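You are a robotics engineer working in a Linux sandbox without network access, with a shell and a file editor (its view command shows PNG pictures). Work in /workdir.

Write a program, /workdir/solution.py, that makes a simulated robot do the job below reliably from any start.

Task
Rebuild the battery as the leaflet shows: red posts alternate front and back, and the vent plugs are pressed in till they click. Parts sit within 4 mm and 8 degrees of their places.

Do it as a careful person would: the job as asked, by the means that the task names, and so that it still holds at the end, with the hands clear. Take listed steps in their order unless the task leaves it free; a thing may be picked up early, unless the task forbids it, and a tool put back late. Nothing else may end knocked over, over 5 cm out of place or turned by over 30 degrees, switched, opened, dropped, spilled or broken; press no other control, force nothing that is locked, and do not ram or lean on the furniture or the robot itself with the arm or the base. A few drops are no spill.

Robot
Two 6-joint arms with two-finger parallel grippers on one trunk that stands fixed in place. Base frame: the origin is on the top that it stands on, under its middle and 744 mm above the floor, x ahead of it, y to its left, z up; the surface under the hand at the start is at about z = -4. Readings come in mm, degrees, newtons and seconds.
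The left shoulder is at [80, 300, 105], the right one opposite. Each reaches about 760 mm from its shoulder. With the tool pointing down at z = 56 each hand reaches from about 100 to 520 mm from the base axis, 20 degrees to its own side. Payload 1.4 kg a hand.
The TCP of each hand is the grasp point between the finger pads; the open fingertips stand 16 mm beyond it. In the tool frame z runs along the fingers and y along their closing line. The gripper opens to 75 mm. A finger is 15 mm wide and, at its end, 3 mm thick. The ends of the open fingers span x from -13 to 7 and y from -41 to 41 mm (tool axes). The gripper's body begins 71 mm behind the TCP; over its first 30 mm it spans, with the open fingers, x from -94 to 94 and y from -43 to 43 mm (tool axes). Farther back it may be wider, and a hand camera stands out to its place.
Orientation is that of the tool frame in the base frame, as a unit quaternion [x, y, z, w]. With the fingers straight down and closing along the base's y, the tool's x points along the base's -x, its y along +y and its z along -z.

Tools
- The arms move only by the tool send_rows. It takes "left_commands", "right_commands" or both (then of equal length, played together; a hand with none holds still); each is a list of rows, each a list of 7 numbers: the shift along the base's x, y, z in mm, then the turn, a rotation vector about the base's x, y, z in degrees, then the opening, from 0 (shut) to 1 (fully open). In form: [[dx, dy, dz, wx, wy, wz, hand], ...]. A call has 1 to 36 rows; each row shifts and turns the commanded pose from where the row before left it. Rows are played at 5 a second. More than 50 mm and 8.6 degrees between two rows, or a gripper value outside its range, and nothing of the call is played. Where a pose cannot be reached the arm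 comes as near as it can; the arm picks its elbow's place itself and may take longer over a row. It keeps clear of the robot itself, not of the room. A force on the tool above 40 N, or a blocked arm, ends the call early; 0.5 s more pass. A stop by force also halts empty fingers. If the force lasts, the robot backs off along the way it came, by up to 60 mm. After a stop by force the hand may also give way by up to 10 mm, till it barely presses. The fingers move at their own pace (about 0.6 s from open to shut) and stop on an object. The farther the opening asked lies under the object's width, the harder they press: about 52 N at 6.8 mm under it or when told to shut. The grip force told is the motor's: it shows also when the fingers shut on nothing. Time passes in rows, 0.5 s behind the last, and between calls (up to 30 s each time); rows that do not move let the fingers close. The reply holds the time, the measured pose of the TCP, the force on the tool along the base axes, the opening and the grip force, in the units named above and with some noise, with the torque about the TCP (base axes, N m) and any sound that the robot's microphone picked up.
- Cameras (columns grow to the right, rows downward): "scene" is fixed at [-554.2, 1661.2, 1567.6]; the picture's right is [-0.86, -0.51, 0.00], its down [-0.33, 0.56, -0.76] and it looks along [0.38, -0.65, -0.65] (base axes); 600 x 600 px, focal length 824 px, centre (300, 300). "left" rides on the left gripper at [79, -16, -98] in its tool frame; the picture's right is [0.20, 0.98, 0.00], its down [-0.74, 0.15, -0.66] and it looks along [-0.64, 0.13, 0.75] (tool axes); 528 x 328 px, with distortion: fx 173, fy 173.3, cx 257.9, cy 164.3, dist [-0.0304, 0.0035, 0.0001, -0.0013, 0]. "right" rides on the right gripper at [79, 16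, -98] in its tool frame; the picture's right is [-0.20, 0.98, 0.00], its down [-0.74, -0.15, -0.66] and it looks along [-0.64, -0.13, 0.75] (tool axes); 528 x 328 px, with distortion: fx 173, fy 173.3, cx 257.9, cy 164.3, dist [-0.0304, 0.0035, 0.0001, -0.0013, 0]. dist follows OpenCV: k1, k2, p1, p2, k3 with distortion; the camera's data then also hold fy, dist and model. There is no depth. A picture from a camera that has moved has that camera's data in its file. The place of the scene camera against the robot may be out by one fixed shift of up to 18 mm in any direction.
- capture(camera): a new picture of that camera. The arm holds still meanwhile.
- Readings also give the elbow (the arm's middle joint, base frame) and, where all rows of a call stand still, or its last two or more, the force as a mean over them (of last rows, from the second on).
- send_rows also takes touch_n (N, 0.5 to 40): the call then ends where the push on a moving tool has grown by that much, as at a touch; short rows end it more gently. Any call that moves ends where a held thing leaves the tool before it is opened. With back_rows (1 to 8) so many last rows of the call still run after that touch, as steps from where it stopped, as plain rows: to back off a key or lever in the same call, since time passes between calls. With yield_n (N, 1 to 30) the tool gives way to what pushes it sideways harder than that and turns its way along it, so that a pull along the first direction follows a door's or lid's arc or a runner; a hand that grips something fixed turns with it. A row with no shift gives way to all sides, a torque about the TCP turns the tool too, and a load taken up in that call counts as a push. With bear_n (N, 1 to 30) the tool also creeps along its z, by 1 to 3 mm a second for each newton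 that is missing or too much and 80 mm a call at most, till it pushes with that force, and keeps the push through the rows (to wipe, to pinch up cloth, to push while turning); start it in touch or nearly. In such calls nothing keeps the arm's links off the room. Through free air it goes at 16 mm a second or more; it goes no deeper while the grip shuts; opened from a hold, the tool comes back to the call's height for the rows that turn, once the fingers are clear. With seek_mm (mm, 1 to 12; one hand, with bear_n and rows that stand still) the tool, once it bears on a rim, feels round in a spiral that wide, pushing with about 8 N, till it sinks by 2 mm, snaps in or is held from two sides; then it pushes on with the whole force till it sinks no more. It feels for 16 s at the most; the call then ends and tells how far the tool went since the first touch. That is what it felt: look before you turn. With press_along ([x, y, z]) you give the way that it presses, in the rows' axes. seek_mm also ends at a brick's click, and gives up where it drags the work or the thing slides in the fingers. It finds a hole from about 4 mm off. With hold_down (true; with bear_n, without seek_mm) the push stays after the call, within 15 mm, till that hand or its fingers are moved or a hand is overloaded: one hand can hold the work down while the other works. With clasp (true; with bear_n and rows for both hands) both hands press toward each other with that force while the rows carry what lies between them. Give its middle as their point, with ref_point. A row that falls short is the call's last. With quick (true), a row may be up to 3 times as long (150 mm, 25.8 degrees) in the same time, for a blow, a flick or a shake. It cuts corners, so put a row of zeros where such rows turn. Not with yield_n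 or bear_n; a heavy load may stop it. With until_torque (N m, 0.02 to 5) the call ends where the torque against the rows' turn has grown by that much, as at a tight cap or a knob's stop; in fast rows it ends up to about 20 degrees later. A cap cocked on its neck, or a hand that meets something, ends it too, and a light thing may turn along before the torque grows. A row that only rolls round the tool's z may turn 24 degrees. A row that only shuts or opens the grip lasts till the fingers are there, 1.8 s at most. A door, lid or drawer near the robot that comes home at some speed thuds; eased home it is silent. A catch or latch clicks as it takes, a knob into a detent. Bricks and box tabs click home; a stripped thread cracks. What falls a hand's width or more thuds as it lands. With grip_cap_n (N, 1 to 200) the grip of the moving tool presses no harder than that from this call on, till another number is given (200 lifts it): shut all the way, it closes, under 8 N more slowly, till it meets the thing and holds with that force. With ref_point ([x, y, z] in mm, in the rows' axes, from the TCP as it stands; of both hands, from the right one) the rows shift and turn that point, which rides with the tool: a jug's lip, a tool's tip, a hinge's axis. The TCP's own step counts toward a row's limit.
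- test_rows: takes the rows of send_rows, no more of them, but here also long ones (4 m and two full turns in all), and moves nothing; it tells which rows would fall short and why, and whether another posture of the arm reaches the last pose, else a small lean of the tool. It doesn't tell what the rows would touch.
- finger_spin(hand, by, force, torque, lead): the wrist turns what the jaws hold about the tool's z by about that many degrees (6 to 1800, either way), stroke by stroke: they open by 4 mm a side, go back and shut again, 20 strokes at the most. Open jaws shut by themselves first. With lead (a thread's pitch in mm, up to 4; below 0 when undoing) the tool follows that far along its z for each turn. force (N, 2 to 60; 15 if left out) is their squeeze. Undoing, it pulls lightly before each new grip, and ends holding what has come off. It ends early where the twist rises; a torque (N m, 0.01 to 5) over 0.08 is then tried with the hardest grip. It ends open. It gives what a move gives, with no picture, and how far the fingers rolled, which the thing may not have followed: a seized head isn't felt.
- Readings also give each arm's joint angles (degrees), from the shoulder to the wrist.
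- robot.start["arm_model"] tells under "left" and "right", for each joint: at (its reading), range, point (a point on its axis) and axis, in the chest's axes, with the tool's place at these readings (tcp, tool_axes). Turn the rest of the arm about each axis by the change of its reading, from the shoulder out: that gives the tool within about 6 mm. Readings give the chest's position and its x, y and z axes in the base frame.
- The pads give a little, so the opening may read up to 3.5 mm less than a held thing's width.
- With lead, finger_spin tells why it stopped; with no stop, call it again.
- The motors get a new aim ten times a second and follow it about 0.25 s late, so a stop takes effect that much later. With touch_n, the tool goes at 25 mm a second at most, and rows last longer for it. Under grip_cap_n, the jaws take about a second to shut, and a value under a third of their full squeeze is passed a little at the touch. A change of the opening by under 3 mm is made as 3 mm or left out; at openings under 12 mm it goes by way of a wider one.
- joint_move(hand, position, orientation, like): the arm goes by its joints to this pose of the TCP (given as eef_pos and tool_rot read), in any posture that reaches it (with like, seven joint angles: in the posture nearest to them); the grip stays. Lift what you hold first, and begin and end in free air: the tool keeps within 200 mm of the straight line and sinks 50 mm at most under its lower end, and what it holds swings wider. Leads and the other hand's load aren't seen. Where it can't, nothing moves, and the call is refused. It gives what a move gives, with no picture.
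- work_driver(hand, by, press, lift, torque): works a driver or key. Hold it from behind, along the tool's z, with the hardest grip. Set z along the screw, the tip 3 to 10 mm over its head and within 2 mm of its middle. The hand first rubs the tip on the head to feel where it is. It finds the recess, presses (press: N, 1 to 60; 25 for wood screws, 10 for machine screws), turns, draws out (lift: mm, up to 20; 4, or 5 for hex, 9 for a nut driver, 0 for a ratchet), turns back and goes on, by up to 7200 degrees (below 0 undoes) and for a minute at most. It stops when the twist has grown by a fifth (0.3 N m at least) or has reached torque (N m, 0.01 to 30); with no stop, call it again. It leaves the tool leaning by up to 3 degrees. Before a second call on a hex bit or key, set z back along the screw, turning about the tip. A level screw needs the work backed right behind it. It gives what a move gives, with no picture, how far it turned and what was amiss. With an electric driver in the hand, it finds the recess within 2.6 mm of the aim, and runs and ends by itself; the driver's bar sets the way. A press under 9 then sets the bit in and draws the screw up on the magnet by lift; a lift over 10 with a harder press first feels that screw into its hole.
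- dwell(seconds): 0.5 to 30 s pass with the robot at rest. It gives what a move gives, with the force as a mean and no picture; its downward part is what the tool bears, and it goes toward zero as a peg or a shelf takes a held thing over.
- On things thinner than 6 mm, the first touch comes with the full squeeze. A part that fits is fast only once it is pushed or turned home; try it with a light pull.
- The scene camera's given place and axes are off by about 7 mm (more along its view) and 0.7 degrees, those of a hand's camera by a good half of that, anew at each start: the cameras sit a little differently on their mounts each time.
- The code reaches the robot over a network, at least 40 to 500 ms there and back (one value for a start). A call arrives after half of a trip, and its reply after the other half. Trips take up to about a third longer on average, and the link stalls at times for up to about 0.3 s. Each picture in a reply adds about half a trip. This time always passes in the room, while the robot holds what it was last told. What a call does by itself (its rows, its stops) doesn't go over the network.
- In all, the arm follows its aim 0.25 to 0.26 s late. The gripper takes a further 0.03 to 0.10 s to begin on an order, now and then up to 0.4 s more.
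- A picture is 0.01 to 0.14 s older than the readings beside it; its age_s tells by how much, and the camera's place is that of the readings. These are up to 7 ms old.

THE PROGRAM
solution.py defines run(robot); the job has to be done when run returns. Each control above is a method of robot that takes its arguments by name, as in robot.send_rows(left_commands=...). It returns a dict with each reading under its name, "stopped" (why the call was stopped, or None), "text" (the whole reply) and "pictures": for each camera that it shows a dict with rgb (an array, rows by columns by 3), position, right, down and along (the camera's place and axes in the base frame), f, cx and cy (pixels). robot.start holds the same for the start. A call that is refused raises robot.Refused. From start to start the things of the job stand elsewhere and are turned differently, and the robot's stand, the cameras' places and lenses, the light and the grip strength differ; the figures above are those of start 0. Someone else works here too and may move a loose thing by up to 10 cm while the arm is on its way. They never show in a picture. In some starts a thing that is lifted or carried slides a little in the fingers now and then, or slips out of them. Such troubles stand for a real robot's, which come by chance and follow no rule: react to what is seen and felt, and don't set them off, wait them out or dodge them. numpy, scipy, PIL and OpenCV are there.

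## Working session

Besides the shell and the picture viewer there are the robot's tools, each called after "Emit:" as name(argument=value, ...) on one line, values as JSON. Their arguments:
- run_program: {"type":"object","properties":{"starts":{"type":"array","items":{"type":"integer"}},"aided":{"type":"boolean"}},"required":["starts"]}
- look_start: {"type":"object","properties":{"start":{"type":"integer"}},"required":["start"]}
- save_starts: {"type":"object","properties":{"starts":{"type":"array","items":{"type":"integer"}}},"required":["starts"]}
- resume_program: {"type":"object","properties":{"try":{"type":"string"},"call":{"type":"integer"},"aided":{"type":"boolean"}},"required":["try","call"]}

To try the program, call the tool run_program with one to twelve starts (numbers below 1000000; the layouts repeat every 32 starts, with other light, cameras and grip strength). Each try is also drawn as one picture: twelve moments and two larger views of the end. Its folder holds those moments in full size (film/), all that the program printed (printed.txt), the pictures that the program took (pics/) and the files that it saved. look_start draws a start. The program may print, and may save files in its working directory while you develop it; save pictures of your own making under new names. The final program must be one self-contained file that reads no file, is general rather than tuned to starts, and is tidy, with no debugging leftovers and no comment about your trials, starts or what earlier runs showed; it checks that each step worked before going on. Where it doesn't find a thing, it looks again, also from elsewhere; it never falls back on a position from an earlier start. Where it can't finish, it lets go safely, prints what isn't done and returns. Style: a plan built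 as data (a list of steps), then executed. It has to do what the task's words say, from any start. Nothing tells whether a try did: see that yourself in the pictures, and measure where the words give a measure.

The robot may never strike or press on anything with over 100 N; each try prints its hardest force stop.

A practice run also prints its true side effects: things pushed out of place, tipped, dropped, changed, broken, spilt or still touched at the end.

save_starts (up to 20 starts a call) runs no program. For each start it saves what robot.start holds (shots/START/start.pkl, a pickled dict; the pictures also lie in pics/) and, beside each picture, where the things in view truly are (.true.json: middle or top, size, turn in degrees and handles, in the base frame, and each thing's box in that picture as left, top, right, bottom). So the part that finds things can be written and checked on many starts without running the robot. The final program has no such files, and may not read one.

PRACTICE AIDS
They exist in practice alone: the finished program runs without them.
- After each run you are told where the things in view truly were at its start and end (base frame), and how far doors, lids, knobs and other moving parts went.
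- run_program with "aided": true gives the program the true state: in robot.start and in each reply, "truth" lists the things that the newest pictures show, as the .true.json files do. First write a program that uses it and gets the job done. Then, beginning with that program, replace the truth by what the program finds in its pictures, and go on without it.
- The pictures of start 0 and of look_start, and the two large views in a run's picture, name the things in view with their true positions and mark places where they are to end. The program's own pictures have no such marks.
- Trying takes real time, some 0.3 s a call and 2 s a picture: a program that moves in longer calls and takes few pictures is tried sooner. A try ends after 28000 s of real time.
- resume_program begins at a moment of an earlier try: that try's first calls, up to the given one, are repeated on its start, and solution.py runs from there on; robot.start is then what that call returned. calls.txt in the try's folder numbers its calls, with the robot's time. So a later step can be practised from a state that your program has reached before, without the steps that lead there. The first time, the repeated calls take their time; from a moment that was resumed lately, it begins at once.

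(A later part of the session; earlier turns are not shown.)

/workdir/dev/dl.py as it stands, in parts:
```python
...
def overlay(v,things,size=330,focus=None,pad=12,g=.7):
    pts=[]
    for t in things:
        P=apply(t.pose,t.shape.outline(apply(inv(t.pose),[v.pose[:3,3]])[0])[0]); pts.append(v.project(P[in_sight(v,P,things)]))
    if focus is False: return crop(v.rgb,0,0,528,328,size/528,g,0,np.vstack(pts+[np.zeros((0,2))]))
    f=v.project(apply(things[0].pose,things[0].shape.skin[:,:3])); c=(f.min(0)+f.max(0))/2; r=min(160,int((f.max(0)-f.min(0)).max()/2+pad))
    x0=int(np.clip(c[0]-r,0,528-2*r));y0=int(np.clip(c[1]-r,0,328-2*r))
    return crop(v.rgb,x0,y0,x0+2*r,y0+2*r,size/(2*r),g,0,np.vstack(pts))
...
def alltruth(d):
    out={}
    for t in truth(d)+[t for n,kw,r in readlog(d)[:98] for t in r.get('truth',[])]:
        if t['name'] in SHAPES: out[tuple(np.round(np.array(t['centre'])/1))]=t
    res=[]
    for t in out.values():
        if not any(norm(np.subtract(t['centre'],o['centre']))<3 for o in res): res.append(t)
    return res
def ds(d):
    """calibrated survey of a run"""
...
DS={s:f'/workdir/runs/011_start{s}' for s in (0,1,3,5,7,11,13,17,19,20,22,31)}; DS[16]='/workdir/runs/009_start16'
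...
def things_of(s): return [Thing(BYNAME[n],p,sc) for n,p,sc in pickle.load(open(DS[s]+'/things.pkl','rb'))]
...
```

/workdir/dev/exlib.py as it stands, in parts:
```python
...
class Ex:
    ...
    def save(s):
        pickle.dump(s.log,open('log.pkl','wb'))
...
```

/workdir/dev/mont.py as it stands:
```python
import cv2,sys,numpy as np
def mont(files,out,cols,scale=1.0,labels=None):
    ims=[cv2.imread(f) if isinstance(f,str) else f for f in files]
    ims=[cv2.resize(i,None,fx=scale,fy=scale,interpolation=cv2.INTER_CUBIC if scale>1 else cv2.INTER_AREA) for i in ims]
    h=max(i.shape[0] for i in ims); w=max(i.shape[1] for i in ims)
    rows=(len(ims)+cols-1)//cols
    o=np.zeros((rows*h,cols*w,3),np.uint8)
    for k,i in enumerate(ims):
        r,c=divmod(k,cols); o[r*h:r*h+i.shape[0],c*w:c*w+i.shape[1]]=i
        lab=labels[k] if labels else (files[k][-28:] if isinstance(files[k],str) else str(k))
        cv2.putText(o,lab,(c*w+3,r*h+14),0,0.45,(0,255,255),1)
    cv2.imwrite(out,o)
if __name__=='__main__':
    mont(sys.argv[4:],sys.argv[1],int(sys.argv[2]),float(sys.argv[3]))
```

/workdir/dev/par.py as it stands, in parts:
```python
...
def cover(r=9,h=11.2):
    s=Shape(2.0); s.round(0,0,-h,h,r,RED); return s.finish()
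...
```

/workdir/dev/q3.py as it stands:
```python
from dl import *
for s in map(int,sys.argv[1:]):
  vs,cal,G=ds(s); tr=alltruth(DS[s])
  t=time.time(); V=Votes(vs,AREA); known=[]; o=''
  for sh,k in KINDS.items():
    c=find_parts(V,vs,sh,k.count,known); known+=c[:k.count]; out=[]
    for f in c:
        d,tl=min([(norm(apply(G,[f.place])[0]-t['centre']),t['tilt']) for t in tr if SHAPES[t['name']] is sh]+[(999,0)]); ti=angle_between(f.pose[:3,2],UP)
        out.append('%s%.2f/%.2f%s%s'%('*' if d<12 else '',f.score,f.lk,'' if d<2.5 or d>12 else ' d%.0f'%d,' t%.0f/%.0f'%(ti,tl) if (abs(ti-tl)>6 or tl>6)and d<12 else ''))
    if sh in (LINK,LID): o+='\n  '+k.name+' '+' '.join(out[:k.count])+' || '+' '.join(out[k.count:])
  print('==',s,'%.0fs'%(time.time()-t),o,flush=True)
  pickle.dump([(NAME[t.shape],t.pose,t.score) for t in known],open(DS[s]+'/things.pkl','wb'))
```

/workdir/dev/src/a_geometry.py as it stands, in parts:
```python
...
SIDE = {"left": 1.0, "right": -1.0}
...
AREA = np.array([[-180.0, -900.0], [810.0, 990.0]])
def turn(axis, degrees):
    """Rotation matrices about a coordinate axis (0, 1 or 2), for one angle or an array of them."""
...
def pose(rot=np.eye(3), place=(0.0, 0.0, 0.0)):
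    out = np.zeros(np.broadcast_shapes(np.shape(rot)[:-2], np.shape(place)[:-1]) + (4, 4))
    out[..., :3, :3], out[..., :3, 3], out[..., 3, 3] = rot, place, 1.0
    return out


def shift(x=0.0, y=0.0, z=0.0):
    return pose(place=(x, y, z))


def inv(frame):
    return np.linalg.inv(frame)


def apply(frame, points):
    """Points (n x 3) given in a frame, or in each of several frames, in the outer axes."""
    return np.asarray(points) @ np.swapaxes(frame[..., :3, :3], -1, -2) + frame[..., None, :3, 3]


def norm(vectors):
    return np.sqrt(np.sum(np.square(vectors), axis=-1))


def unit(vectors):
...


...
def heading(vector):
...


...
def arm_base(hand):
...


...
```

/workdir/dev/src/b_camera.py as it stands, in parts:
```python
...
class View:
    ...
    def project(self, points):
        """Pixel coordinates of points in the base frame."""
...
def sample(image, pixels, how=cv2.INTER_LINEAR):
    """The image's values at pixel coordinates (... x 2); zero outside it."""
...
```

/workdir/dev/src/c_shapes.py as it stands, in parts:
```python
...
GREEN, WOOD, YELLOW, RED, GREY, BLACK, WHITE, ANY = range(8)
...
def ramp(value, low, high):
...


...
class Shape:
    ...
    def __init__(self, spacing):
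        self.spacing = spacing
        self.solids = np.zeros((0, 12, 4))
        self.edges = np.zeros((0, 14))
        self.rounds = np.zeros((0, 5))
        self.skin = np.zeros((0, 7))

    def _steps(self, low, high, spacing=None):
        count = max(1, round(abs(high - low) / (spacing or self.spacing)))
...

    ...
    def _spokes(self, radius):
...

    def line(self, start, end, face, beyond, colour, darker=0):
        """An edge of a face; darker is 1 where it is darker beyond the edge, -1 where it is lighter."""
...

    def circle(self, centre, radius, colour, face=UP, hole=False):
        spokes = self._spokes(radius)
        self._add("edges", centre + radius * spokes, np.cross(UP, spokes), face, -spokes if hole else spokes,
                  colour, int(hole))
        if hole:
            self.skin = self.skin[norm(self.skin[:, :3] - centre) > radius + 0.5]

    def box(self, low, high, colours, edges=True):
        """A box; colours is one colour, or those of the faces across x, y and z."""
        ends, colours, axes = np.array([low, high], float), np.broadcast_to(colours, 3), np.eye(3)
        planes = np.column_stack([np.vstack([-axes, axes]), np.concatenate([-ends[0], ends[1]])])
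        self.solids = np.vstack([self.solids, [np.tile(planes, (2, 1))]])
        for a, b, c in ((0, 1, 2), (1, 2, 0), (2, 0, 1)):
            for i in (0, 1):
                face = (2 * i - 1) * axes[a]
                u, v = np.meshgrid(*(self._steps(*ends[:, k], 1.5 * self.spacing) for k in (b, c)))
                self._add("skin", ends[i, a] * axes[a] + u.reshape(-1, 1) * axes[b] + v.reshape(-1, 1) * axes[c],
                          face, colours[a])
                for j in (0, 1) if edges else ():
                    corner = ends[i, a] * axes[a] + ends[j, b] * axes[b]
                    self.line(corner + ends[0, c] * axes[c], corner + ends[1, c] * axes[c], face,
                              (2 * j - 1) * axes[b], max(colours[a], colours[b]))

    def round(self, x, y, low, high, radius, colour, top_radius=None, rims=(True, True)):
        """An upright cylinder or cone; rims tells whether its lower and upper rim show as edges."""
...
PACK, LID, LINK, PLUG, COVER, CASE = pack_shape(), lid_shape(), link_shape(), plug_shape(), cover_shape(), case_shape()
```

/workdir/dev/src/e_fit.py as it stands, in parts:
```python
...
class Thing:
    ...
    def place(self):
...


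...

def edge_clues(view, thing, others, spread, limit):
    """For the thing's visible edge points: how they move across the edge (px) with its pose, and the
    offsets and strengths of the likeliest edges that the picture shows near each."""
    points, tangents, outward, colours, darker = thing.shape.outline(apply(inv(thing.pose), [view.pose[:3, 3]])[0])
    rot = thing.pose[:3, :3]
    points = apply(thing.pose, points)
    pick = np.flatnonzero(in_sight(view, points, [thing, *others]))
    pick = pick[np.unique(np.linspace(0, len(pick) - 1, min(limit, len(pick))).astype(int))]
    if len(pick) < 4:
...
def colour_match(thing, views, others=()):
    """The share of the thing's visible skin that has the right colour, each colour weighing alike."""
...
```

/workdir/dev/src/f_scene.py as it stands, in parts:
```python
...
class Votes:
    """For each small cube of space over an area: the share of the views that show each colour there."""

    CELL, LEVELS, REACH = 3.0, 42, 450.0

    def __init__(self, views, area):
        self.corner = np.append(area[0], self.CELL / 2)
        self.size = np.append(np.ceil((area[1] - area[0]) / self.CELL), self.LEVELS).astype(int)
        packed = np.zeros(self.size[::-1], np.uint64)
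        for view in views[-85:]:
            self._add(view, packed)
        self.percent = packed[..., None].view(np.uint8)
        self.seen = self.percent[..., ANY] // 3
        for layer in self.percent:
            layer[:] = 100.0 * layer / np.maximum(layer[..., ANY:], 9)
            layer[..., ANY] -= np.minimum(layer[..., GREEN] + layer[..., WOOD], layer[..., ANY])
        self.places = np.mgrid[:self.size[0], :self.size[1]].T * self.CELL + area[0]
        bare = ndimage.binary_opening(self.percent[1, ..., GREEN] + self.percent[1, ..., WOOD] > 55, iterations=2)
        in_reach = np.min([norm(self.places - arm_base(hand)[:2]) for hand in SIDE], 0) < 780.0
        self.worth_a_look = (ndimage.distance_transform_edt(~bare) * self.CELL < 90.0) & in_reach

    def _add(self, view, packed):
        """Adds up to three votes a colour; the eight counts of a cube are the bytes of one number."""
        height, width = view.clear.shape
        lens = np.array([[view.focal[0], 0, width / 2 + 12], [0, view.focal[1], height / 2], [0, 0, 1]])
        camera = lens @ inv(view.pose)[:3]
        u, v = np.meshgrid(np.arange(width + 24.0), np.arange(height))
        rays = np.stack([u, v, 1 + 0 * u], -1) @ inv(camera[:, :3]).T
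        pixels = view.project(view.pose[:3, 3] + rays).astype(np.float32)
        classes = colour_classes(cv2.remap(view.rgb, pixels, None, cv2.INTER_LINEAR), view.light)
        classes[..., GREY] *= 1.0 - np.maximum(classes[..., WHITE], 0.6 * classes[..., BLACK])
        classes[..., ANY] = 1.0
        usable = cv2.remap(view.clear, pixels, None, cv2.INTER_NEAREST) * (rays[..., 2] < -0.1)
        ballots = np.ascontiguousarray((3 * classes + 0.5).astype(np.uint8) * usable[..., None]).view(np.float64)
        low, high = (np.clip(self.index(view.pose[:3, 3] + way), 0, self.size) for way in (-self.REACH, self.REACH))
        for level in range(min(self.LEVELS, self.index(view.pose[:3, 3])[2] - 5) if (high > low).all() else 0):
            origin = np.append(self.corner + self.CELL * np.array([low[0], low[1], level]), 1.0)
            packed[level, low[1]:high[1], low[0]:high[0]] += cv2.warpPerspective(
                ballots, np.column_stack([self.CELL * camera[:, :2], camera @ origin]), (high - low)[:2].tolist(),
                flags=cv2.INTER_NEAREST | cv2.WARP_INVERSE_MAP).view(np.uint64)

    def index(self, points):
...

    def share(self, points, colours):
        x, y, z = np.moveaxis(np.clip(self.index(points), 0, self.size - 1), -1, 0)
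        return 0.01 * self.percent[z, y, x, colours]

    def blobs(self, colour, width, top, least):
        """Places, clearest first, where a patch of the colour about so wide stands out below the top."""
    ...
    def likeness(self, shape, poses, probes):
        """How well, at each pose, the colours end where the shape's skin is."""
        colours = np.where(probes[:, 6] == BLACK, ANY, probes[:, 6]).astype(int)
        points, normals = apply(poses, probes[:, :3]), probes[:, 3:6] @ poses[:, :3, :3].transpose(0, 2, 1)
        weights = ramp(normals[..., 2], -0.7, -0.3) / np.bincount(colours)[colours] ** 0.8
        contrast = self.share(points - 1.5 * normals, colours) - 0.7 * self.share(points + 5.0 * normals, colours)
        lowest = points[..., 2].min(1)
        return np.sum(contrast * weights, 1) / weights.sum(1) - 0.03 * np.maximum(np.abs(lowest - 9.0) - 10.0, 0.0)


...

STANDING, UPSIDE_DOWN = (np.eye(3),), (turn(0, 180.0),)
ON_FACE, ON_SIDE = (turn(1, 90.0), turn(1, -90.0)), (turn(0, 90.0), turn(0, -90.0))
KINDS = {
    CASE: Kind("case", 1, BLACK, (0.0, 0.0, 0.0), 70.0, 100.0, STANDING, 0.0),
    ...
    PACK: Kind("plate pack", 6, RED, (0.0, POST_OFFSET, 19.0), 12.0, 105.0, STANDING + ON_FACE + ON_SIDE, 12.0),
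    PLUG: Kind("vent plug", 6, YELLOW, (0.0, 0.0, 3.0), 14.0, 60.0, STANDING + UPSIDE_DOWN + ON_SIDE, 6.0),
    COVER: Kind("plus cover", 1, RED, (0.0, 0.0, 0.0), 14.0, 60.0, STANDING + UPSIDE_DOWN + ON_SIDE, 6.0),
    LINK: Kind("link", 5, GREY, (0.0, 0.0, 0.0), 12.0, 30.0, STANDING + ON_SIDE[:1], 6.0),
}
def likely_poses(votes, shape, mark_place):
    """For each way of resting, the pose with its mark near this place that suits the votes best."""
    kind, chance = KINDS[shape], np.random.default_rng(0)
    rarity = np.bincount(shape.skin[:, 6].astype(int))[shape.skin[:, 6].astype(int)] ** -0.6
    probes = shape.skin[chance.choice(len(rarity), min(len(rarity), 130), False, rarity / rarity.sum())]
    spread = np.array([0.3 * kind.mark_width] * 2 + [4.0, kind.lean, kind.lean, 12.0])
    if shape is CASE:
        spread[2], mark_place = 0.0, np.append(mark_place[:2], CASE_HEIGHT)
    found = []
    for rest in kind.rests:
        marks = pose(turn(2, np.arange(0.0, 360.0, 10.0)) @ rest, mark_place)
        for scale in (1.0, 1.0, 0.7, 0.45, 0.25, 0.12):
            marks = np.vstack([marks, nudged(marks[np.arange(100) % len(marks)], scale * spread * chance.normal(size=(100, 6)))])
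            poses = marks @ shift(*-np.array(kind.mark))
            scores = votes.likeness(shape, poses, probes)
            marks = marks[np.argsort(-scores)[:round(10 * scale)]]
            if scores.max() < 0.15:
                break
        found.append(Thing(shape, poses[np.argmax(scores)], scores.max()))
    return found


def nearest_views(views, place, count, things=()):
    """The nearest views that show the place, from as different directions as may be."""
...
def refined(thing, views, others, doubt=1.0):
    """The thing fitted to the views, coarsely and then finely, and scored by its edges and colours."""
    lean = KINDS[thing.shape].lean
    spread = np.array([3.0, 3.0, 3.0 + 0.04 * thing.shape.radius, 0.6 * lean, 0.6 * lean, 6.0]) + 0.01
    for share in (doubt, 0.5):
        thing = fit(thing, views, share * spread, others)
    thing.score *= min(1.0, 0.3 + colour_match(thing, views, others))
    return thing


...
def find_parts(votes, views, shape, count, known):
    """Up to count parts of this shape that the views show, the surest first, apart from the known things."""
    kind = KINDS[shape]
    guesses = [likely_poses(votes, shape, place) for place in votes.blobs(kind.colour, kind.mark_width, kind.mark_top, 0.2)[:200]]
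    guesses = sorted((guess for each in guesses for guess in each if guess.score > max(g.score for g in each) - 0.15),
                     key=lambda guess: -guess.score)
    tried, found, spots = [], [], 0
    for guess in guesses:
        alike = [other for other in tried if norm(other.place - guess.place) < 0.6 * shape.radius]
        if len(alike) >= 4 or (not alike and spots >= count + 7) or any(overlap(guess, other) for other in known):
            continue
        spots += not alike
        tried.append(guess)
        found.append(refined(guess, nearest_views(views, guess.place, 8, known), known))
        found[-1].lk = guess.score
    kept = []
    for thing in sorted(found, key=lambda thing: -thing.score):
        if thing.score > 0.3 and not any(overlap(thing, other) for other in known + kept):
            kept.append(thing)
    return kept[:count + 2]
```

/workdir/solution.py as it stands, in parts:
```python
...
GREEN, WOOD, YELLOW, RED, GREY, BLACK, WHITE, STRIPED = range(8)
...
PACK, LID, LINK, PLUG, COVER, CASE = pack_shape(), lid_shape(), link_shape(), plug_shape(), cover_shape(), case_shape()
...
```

View /workdir/view/a.png

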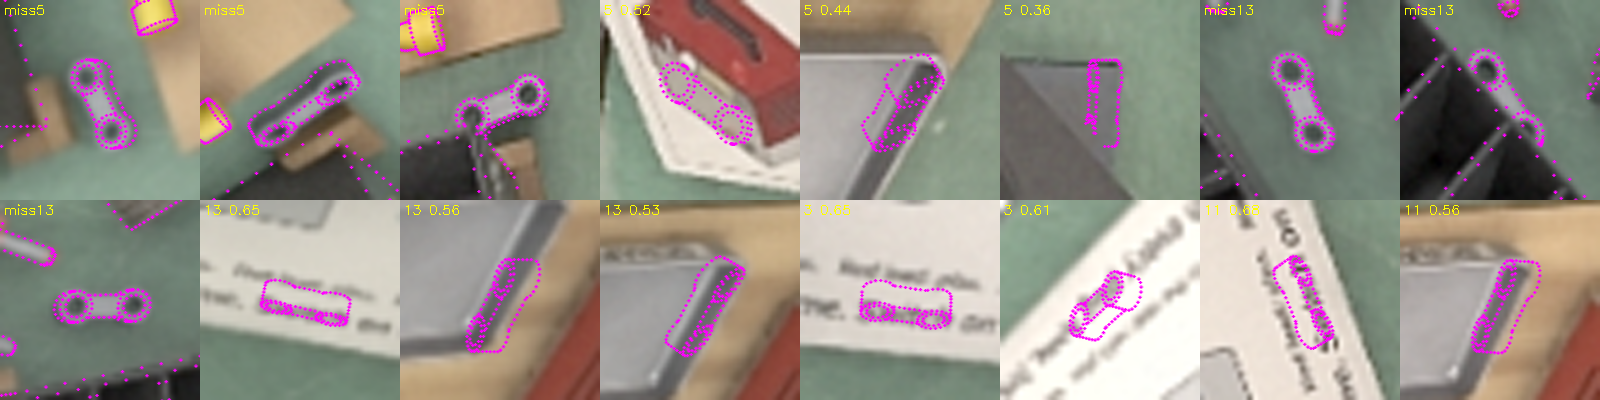

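```bash
cd /workdir/dev; python - <<'E'
s=open('src/c_shapes.py').read()
s=s.replace("""        self.skin = np.zeros((0, 7))
""","""        self.skin = np.zeros((0, 7))
        self.hulls = []
""")
s=s.replace("""        for a, b, c in ((0, 1, 2), (1, 2, 0), (2, 0, 1)):
""","""        self.hulls.append(np.stack(np.meshgrid(*ends.T), -1).reshape(-1, 3))
        for a, b, c in ((0, 1, 2), (1, 2, 0), (2, 0, 1)):
""")
s=s.replace("""        spokes = self._spokes(radius)
        for z in self._steps(low, high, 0.7""","""        spokes = self._spokes(radius)
        self.hulls.append(np.vstack([[x, y, low] + radius * spokes, [x, y, high] + top_radius * spokes]))
        for z in self._steps(low, high, 0.7""")
open('src/c_shapes.py','w').write(s)
s=open('src/e_fit.py').read()
s=s.replace('''def edge_clues(''','''def silhouette(view, things):
    """The pixels that the things cover."""
    covered = np.zeros_like(view.clear)
    for thing in things:
        for corners in thing.shape.hulls:
            corners = apply(thing.pose, corners)
            if ((corners - view.pose[:3, 3]) @ view.pose[:3, 2]).min() > 5.0:
                cv2.fillConvexPoly(covered, cv2.convexHull(np.round(view.project(corners)).astype(np.int32)), 1)
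    return cv2.dilate(covered, np.ones((3, 3)))


def edge_clues(''')
open('src/e_fit.py','w').write(s)
s=open('src/f_scene.py').read()
s=s.replace("CELL, LEVELS, REACH = 3.0, 42, 450.0","CELL, REACH = 3.0, 450.0").replace("def __init__(self, views, area):","def __init__(self, views, area, top, known=()):").replace("self.CELL), self.LEVELS)","self.CELL), top / self.CELL)").replace("self._add(view, packed)","self._add(view, view.clear & ~silhouette(view, known), packed)").replace("def _add(self, view, packed)","def _add(self, view, clear, packed)").replace("cv2.remap(view.clear, pixels","cv2.remap(clear, pixels").replace("min(self.LEVELS,","min(self.size[2],")
s=s.replace("""        contrast = self.share(points - 1.5 * normals, colours) - 0.7 * self.share(points + 5.0 * normals, colours)
""","""        inside, outside = self.cubes(points - 1.5 * normals), self.cubes(points + 5.0 * normals)
        percent = self.percent.ravel()
        contrast = 0.01 * percent[inside + colours] - 0.003 * percent[outside + colours] - 0.004 * percent[outside + ANY]
""")
s=s.replace("""    def share(self, points, colours):
        x, y, z = np.moveaxis(np.clip(self.index(points), 0, self.size - 1), -1, 0)
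        return 0.01 * self.percent[z, y, x, colours]
""","""    def cubes(self, points):
        return np.clip(self.index(points), 0, self.size - 1) @ self.percent.strides[2::-1]
""")
s=s.replace("STANDING + ON_SIDE[:1], 6.0)","STANDING + ON_SIDE[:1], 4.0)").replace("0.2)[:200]","0.2)[:120]").replace("spots >= count + 7","spots >= count + 4")
open('src/f_scene.py','w').write(s)
s=open('q3.py').read().replace("V=Votes(vs,AREA)","V=Votes(vs,AREA,126)").replace("    c=find_parts","    if sh is PLUG: V=None; V=Votes(vs,AREA,126,known)\n    c=find_parts").replace("if sh in (LINK,LID): o+=","if sh in (LINK,) or len(c)<k.count or c[k.count-1].score<.56: o+=")
open('q3.py','w').write(s)
E
python q3.py 0 1 3 5 7 11 > o1 & python q3.py 13 17 19 20 22 31 16 > o2; wait; cat o1 o2
```

```text
== 0 29s 
  case 0.46/0.22 || 
  link *0.70/0.74 *0.68/0.72 t7/0 *0.67/0.74 *0.66/0.66 *0.66/0.74 || 0.36/0.55 0.34/0.53
== 1 33s 
  link *0.80/0.73 *0.80/0.71 t13/14 *0.78/0.74 *0.77/0.70 *0.76/0.72 || 0.58/0.53 0.41/0.55
== 3 29s 
  case  || 
  link *0.74/0.74 *0.69/0.75 *0.67/0.75 t7/0 *0.67/0.68 *0.63/0.66 || 0.36/0.54 0.34/0.45
== 5 30s 
  case  || 
  link *0.75/0.70 *0.75/0.74 *0.70/0.68 t5/11 *0.70/0.72 0.41/0.54 || 0.38/0.57 0.34/0.53
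== 7 33s 
  case  || 
  vent plug 0.80/0.70 *0.79/0.79 *0.78/0.81 *0.77/0.81 0.76/0.82 *0.56/0.37 d5 t5/143 || 
  link *0.68/0.71 *0.67/0.69 *0.67/0.75 *0.67/0.71 *0.64/0.64 || 0.52/0.57 0.42/0.55
== 11 33s 
  link *0.80/0.73 *0.78/0.74 *0.78/0.74 *0.77/0.64 *0.75/0.69 || 0.50/0.40 0.31/0.50
== 13 30s 
  link *0.78/0.72 t9/0 *0.72/0.59 t7/13 *0.71/0.74 *0.69/0.65 t7/0 *0.66/0.66 t10/14 || 0.36/0.53 0.32/0.53
== 17 29s 
  link *0.67/0.69 *0.67/0.78 *0.67/0.76 *0.67/0.71 0.39/0.55 || 0.32/0.50 0.32/0.55
== 19 28s 
  link *0.79/0.74 *0.77/0.70 *0.73/0.74 *0.72/0.60 0.40/0.48 || 0.32/0.54
== 20 31s 
  link *0.73/0.73 t6/0 *0.70/0.74 *0.68/0.73 *0.66/0.72 *0.61/0.64 t90/90 || 0.40/0.55 0.36/0.55
== 22 32s 
  case 0.52/0.13 || 
  vent plug *0.84/0.81 *0.84/0.81 0.83/0.80 *0.82/0.81 0.81/0.81 || 
  link *0.82/0.72 *0.80/0.77 *0.80/0.68 *0.79/0.74 *0.77/0.71 || *0.61/0.61 d9 t87/0 0.38/0.47
== 31 30s 
  case 0.32/0.14 || 
  link *0.69/0.70 *0.66/0.69 *0.65/0.75 *0.64/0.72 *0.63/0.55 t8/0 || 0.34/0.55 0.32/0.55
== 16 27s 
  case  || 
  vent plug *0.84/0.80 *0.83/0.79 *0.81/0.81 0.81/0.80 *0.80/0.80 || 
  link *0.77/0.77 *0.76/0.72 *0.76/0.70 *0.75/0.75 *0.75/0.69 || 0.36/0.56 0.35/0.56
```

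```bash
cd /workdir/dev; sed -i 's/        if scores.max() < 0.15:/        if scores.max() < 0.15 and shape is not CASE:/' src/f_scene.py; cat > q5.py <<'E'
from dl import *
ims=[];lab=[]
for s in (22,7):
  vs,cal,G=ds(s); tr=alltruth(DS[s]); known=[t for t in things_of(s) if t.shape in (PACK,LID)]; V=Votes(vs,AREA,126);c=find_parts(V,vs,CASE,1,[]); print([(x.score,x.lk) for x in c]); known+=c[:1]; V=Votes(vs,AREA,126,known)
  seeds=V.blobs(YELLOW,14,60,.2)
  for p in [apply(inv(G),[t['centre']])[0] for t in tr if 'plug' in t['name'] and t['tilt']>100]:
        i=np.argmin(norm(np.array(seeds)-p)); g=likely_poses(V,PLUG,seeds[i]); print(s,p,i,seeds[i],[(x.place.round(),round(x.score,2)) for x in g])
        w=nearest_views(vs,p,8,known); fs=[refined(x,w,known) for x in g]; print([f.score for f in fs]); f=max(fs,key=lambda f:f.score)
        for v in w: ims.append(overlay(v,[Thing(PLUG,pose(turn(0,180),p))]+known,200,pad=25)); lab.append('miss%d'%s)
mont(ims,'/workdir/view/a.png',8,1,lab)
E
python q5.py
```

```text
[(0.6561174988746643, np.float64(0.21477154226798617))]
22 [ 291.94 -242.64   11.  ] 5 [ 291.  -240.    19.5] [(array([ 291., -243.,   11.]), np.float64(0.67)), (array([ 290., -244.,   12.]), np.float64(0.68)), (array([ 291., -243.,    9.]), np.float64(0.61)), (array([ 291., -244.,   13.]), np.float64(0.61))]
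[0.8343731164932251, 0.7989742159843445, 0.5871074199676514, 0.5655645728111267]
[(0.5318167805671692, np.float64(0.19064770549849236))]
7 [ 290.73 -359.28   13.  ] 5 [ 288.  -363.    22.5] [(array([ 288., -359.,   14.]), np.float64(0.66)), (array([ 289., -360.,   22.]), np.float64(0.65)), (array([ 292., -358.,   15.]), np.float64(0.59)), (array([ 292., -358.,   15.]), np.float64(0.59))]
[0.8006102442741394, 0.7055665850639343, 0.6612995862960815, 0.6397761106491089]
```

View /workdir/view/a.png

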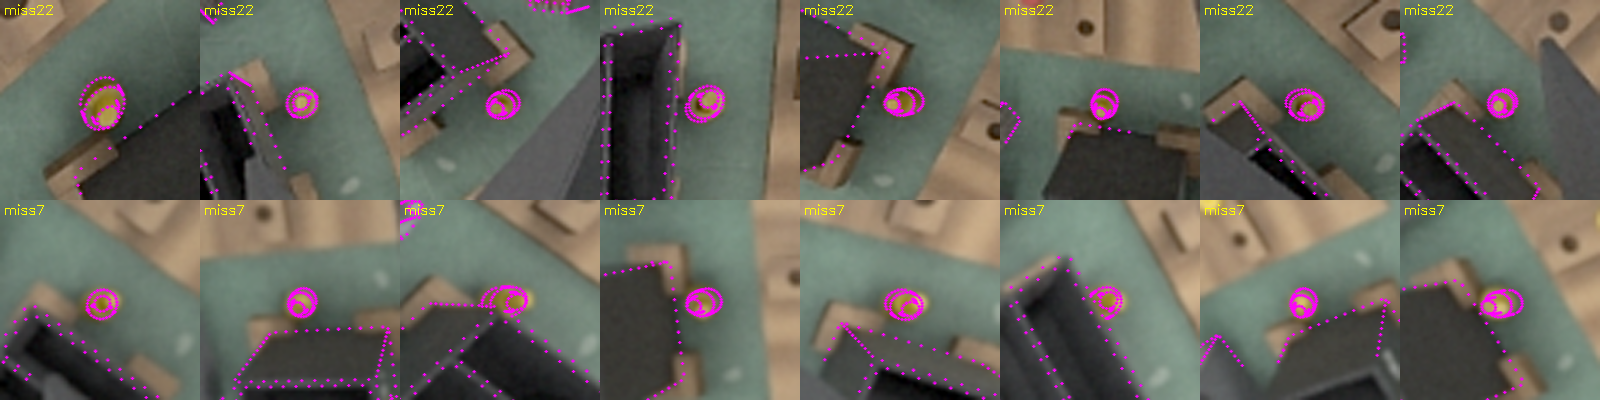

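```bash
cd /workdir/dev; python - <<'E'
s=open('src/f_scene.py').read()
s=s.replace("""STANDING, UPSIDE_DOWN = (np.eye(3),), (turn(0, 180.0),)
ON_FACE, ON_SIDE = (turn(1, 90.0), turn(1, -90.0)), (turn(0, 90.0), turn(0, -90.0))
""","""STANDING, ON_FACE, ON_SIDE = (np.eye(3),), tuple(turn(1, [90.0, -90.0])), tuple(turn(0, [90.0, -90.0]))
ANY_WAY_UP = tuple(turn(0, [0.0, 180.0, 90.0, 50.0, 135.0]))
""").replace("STANDING + UPSIDE_DOWN + ON_SIDE","ANY_WAY_UP").replace("len(alike) >= 4","len(alike) >= 5")
s=s.replace("""    thing.score *= min(1.0, 0.3 + colour_match(thing, views, others))
""","""    sunk = -apply(thing.pose, thing.shape.skin[:, :3])[:, 2].min()
    thing.score *= min(1.0, 0.3 + colour_match(thing, views, others)) * (1.0 - 0.3 * ramp(sunk, 1.5, 6.0))
""")
s+='''

def wall_behind(votes):
    """The direction in which the wall lies, and how far off: the bench's far edge."""
    bench = ndimage.binary_opening(votes.percent[0, ..., GREEN] > 55, iterations=3)
    corners = cv2.approxPolyDP(cv2.convexHull(votes.places[bench].astype(np.float32)), 6.0, True)[:, 0]
    normals = (np.roll(corners, -1, 0) - corners)[:, ::-1] * [1, -1]
    longest = np.argmax(norm(normals) * (np.abs(heading(normals)) < 25.0))
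    return unit(normals[longest]), corners[longest] @ unit(normals[longest])


def leaflets(votes, backward):
    """For each leaflet that leans before the wall: the frame of its foot's middle and its width."""
    white = ndimage.binary_opening((votes.percent[1, ..., WHITE] > 45) & (votes.percent[1, ..., ANY] > 85))
    labels, count = ndimage.label(ndimage.binary_closing(white, iterations=2))
    for label in range(1, count + 1):
        points = votes.places[(labels == label) & white]
        if len(points) > 600 and (points @ backward).min() > 350.0:
            rots = turn(2, heading(backward) + np.arange(-10.0, 10.1, 0.5))
            local = points @ rots[:, :2, :2]
            feet = np.percentile(local[..., 0], 0.3, axis=1)
            best = np.argmax(np.sum(local[..., 0] < feet[:, None] + 9.0, 1))
            ends = np.percentile(local[best, local[best, :, 0] < feet[best] + 20.0, 1], [0, 100])
            yield pose(rots[best]) @ shift(feet[best], ends.mean()), np.ptp(ends)


def obstacle_heights(votes):
    """The height of everything but the known parts, at each of the votes' places."""
    heights, rising = np.zeros(votes.places.shape[:2], np.float32), True
    for level, (percent, seen) in enumerate(zip(votes.percent, votes.seen)):
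        bare = 0.01 * percent[..., GREEN] + 0.01 * percent[..., WOOD] * (level > 2)
        rising = rising & (bare * seen < np.maximum(1.4, 0.22 * seen)) & (seen >= 2)
        heights += votes.CELL * rising
    return ndimage.grey_opening(heights, (2, 2))
'''
open('src/f_scene.py','w').write(s)
E
cat > q6.py <<'E'
from dl import *
ims=[]
for s in map(int,sys.argv[1:]):
  vs,cal,G=ds(s); known=things_of(s); V=Votes(vs,AREA,150,known); H=obstacle_heights(V); b,d=wall_behind(V); L=list(leaflets(V,b))
  print(s,heading(b).round(1),d.round(),[(f[:2,3].round(),heading(f[:3,0]).round(1),round(w),round(d-f[:2,3]@b)) for f,w in L])
  im=cv2.applyColorMap((np.sqrt(H/150)*255).astype(np.uint8),cv2.COLORMAP_JET)
  im[np.abs(V.places@b-d)<2]=255
  for f,w in L:
    p=((apply(f,[[0,-w/2,0],[0,w/2,0]])[:,:2]-AREA[0])/3).astype(int).tolist(); cv2.line(im,p[0],p[1],(255,0,255),2)
  for t in known: cv2.circle(im,((t.place[:2]-AREA[0])/3).astype(int).tolist(),int(min(t.shape.radius,40)/3),(255,255,255),1)
  ims.append(im.transpose(1,0,2)[::-1,::-1].copy())
mont(ims,'/workdir/view/a.png',2,1.5,sys.argv[1:])
E
python q3.py 0 1 3 5 7 11 > o1 & python q3.py 13 17 19 20 22 31 16 > o2; wait; cat o1 o2 | grep -v link; python q6.py 0 5 19 22
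```

```text
== 0 32s 
== 1 39s 
== 3 32s 
  case 0.50/0.22 || 
== 5 34s 
== 7 39s 
  case 0.53/0.19 || 
== 11 35s 
== 13 34s 
== 17 32s 
== 19 35s 
== 20 35s 
== 22 36s 
== 31 32s 
  case 0.53/0.31 || 
== 16 30s 
0 -5.3 704.0 [(array([ 435., -697.]), np.float64(-5.3), 395, 207), (array([501.,  88.]), np.float64(-3.3), 211, 214), (array([514., 335.]), np.float64(-1.3), 135, 222), (array([738., 257.]), np.float64(-0.3), 273, -7), (array([558., 800.]), np.float64(-5.3), 365, 221)]
5 11.0 713.0 [(array([ 652., -729.]), np.float64(11.0), 341, 212), (array([529.,  13.]), np.float64(8.0), 209, 191), (array([496., 254.]), np.float64(7.0), 139, 178), (array([347., 794.]), np.float64(11.0), 337, 221), (array([447., 904.]), np.float64(6.0), 150, 101)]
19 -12.7 711.0 [(array([ 549., -637.]), np.float64(-18.7), 181, 35), (array([ 360., -587.]), np.float64(-14.2), 423, 231), (array([613., 418.]), np.float64(-18.2), 137, 205), (array([545., 179.]), np.float64(-15.2), 205, 219)]
22 -5.6 720.0 [(array([ 717., -196.]), np.float64(-4.6), 187, -13), (array([508.,  21.]), np.float64(-7.1), 143, 217), (array([ 486., -223.]), np.float64(-9.6), 201, 215), (array([549., 487.]), np.float64(-5.6), 423, 221), (array([660., 612.]), np.float64(4.4), 196, 123)]
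```

View /workdir/view/a.png

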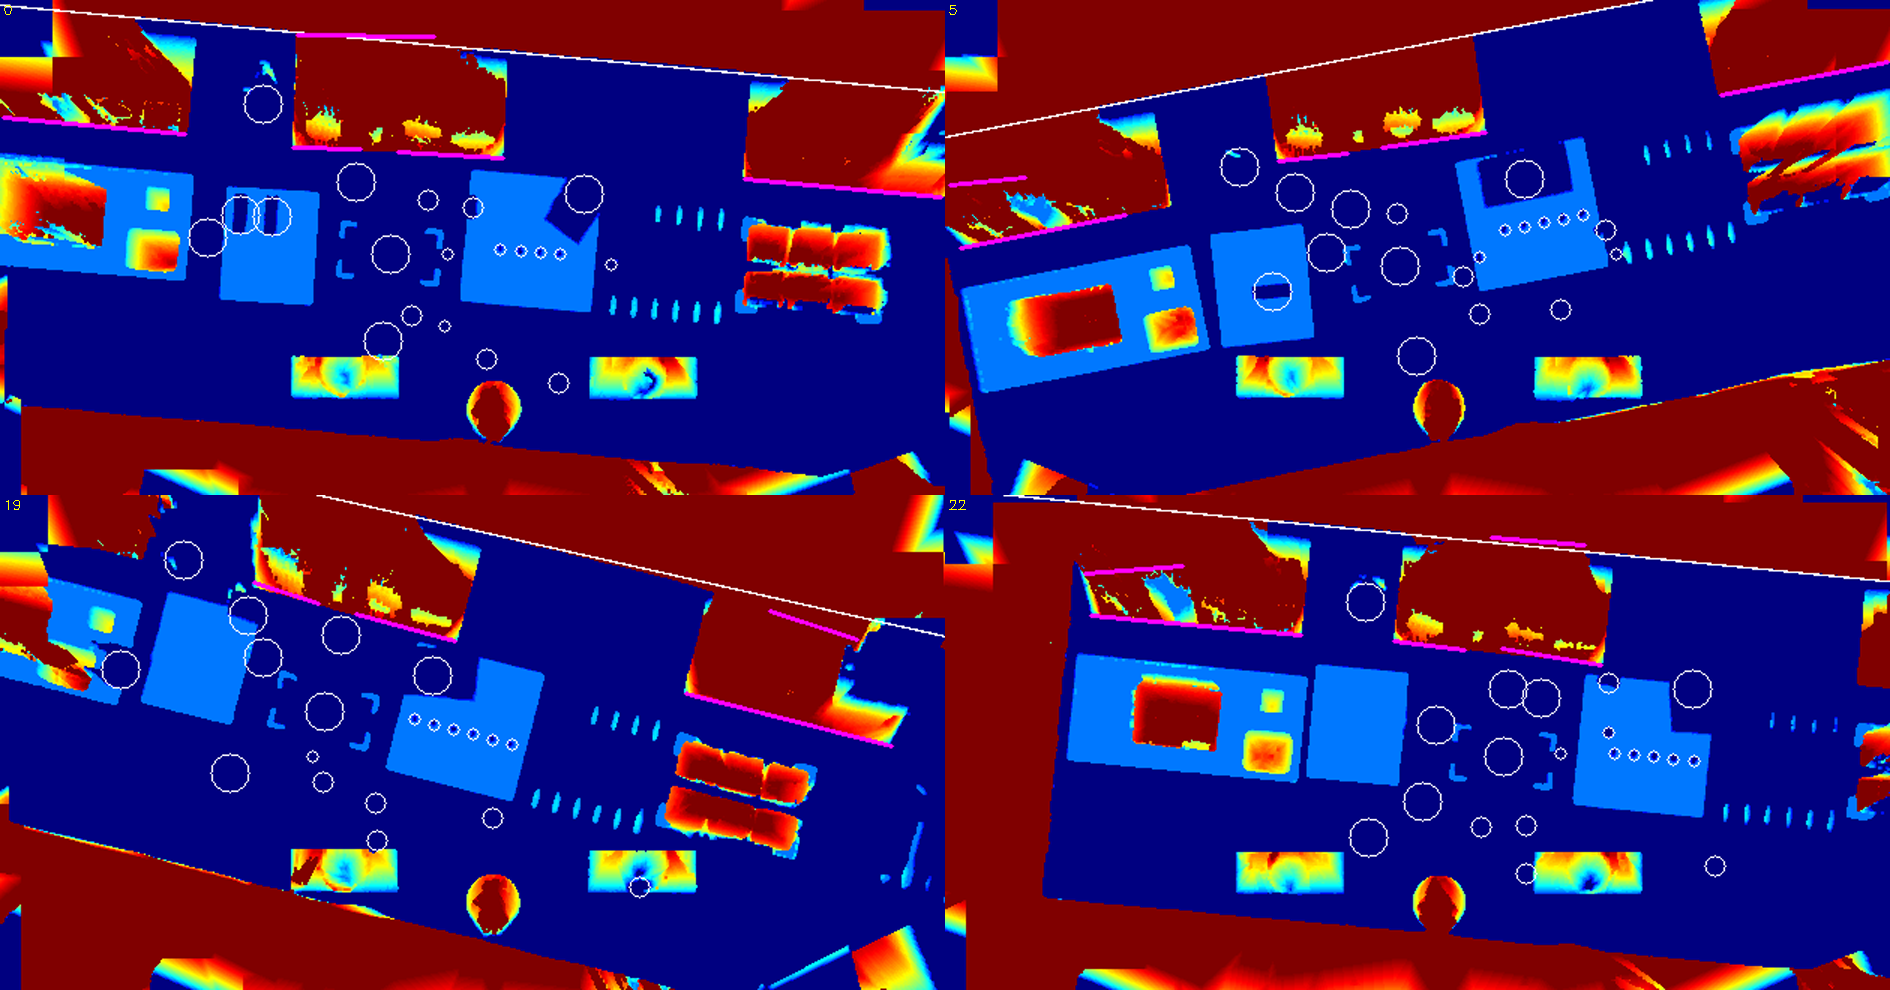

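```bash
cd /workdir/dev; python - <<'E'
s=open('src/f_scene.py').read()
a=s.index('def leaflets(')
s=s[:a]+'''def leaflet_heights(votes):
    """The height of the wall and of the leaflets that lean back before it, at each of the votes' places."""
    backward, far = wall_behind(votes)
    axes = np.array([backward, [-backward[1], backward[0]]])
    first = np.array([far - 264.0, -1200.0])
    grid = np.moveaxis(np.mgrid[:100, :800], 0, -1) * votes.CELL + first
    bare = np.uint8(votes.percent[0, ..., GREEN] + votes.percent[0, ..., WOOD] > 25)
    solid = 1 - sample(cv2.medianBlur(bare, 3), (grid @ axes - votes.corner[:2]) / votes.CELL, cv2.INTER_NEAREST)
    solid[32:] = ndimage.binary_closing(solid[45:80].mean(0) > 0.7, np.ones(9))
    solid = cv2.morphologyEx(cv2.morphologyEx(solid, cv2.MORPH_OPEN, np.ones((3, 9))), cv2.MORPH_CLOSE, np.ones((25, 1)))
    solid = cv2.morphologyEx(solid, cv2.MORPH_OPEN, np.ones((41, 41)))
    heights = np.float32(np.minimum(2.2 * votes.CELL * np.cumsum(solid, 0), 290.0))
    local = (votes.places @ axes.T - first) / votes.CELL
    return np.where(votes.places @ backward > far + 5.0, 999.0, sample(heights, local[..., ::-1], cv2.INTER_NEAREST))


def obstacle_heights(votes):
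    """The height of everything but the known parts, at each of the votes' places."""
    heights, rising = np.zeros(votes.places.shape[:2], np.float32), True
    for level, (percent, seen) in enumerate(zip(votes.percent, votes.seen)):
        bare = 0.01 * percent[..., GREEN] + 0.01 * percent[..., WOOD] * (level > 1)
        rising = rising & (bare * seen < np.maximum(1.4, 0.22 * seen)) & (seen >= 2)
        heights += votes.CELL * rising
    heights, leaflets = ndimage.grey_opening(heights, (2, 2)), leaflet_heights(votes)
    heights[ndimage.binary_dilation(leaflets > 0)] = 0.0
    # Seen from above, a flat thing looks like a mound: it is only as high as it is near its rim.
    labels, count = ndimage.label(heights > 12.0)
    rim = ndimage.distance_transform_cdt(labels > 0) == 3
    for label in np.unique(labels[rim]):
        if votes.percent[2, ..., RED][labels == label].mean() < 25:
            heights[labels == label] = np.minimum(heights, np.percentile(heights[rim & (labels == label)], 25))[labels == label]
    wood = ndimage.binary_opening((votes.percent[2, ..., WOOD] > 60) & (leaflets == 0))
    heights[wood & ~ndimage.binary_dilation(ndimage.binary_erosion(wood, iterations=7), iterations=25)] = 14.0
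    for hand in SIDE:
        heights[(np.abs(votes.places - arm_base(hand)[:2]) < [48.0, 112.0]).all(-1) & (heights > 0)] = 20.0
        heights[norm(votes.places - arm_base(hand)[:2]) < 36.0] = 75.0
    heights[norm(votes.places - [-12.0, 0.0]) < 36.0] = 999.0
    return np.maximum(heights, leaflets)
'''
open('src/f_scene.py','w').write(s)
E
cat > q6.py <<'E'
from dl import *
ims=[]
for s in map(int,sys.argv[1:]):
  vs,cal,G=ds(s); known=things_of(s); V=Votes(vs,AREA,150,known); H=obstacle_heights(V); np.save(DS[s]+'/H.npy',H)
  im=cv2.applyColorMap((np.sqrt(np.minimum(H,300)/300)*255).astype(np.uint8),cv2.COLORMAP_JET)
  for t in known: cv2.circle(im,((t.place[:2]-AREA[0])/3).astype(int).tolist(),int(min(t.shape.radius,40)/3),(255,255,255),1)
  ims.append(im.transpose(1,0,2)[::-1,::-1].copy())
mont(ims,'/workdir/view/a.png',3,1,sys.argv[1:])
E
python q6.py 16; python q6.py 0 1 3 5 7 11 13 17 19 20 22 31
```

```text
(no output)
```

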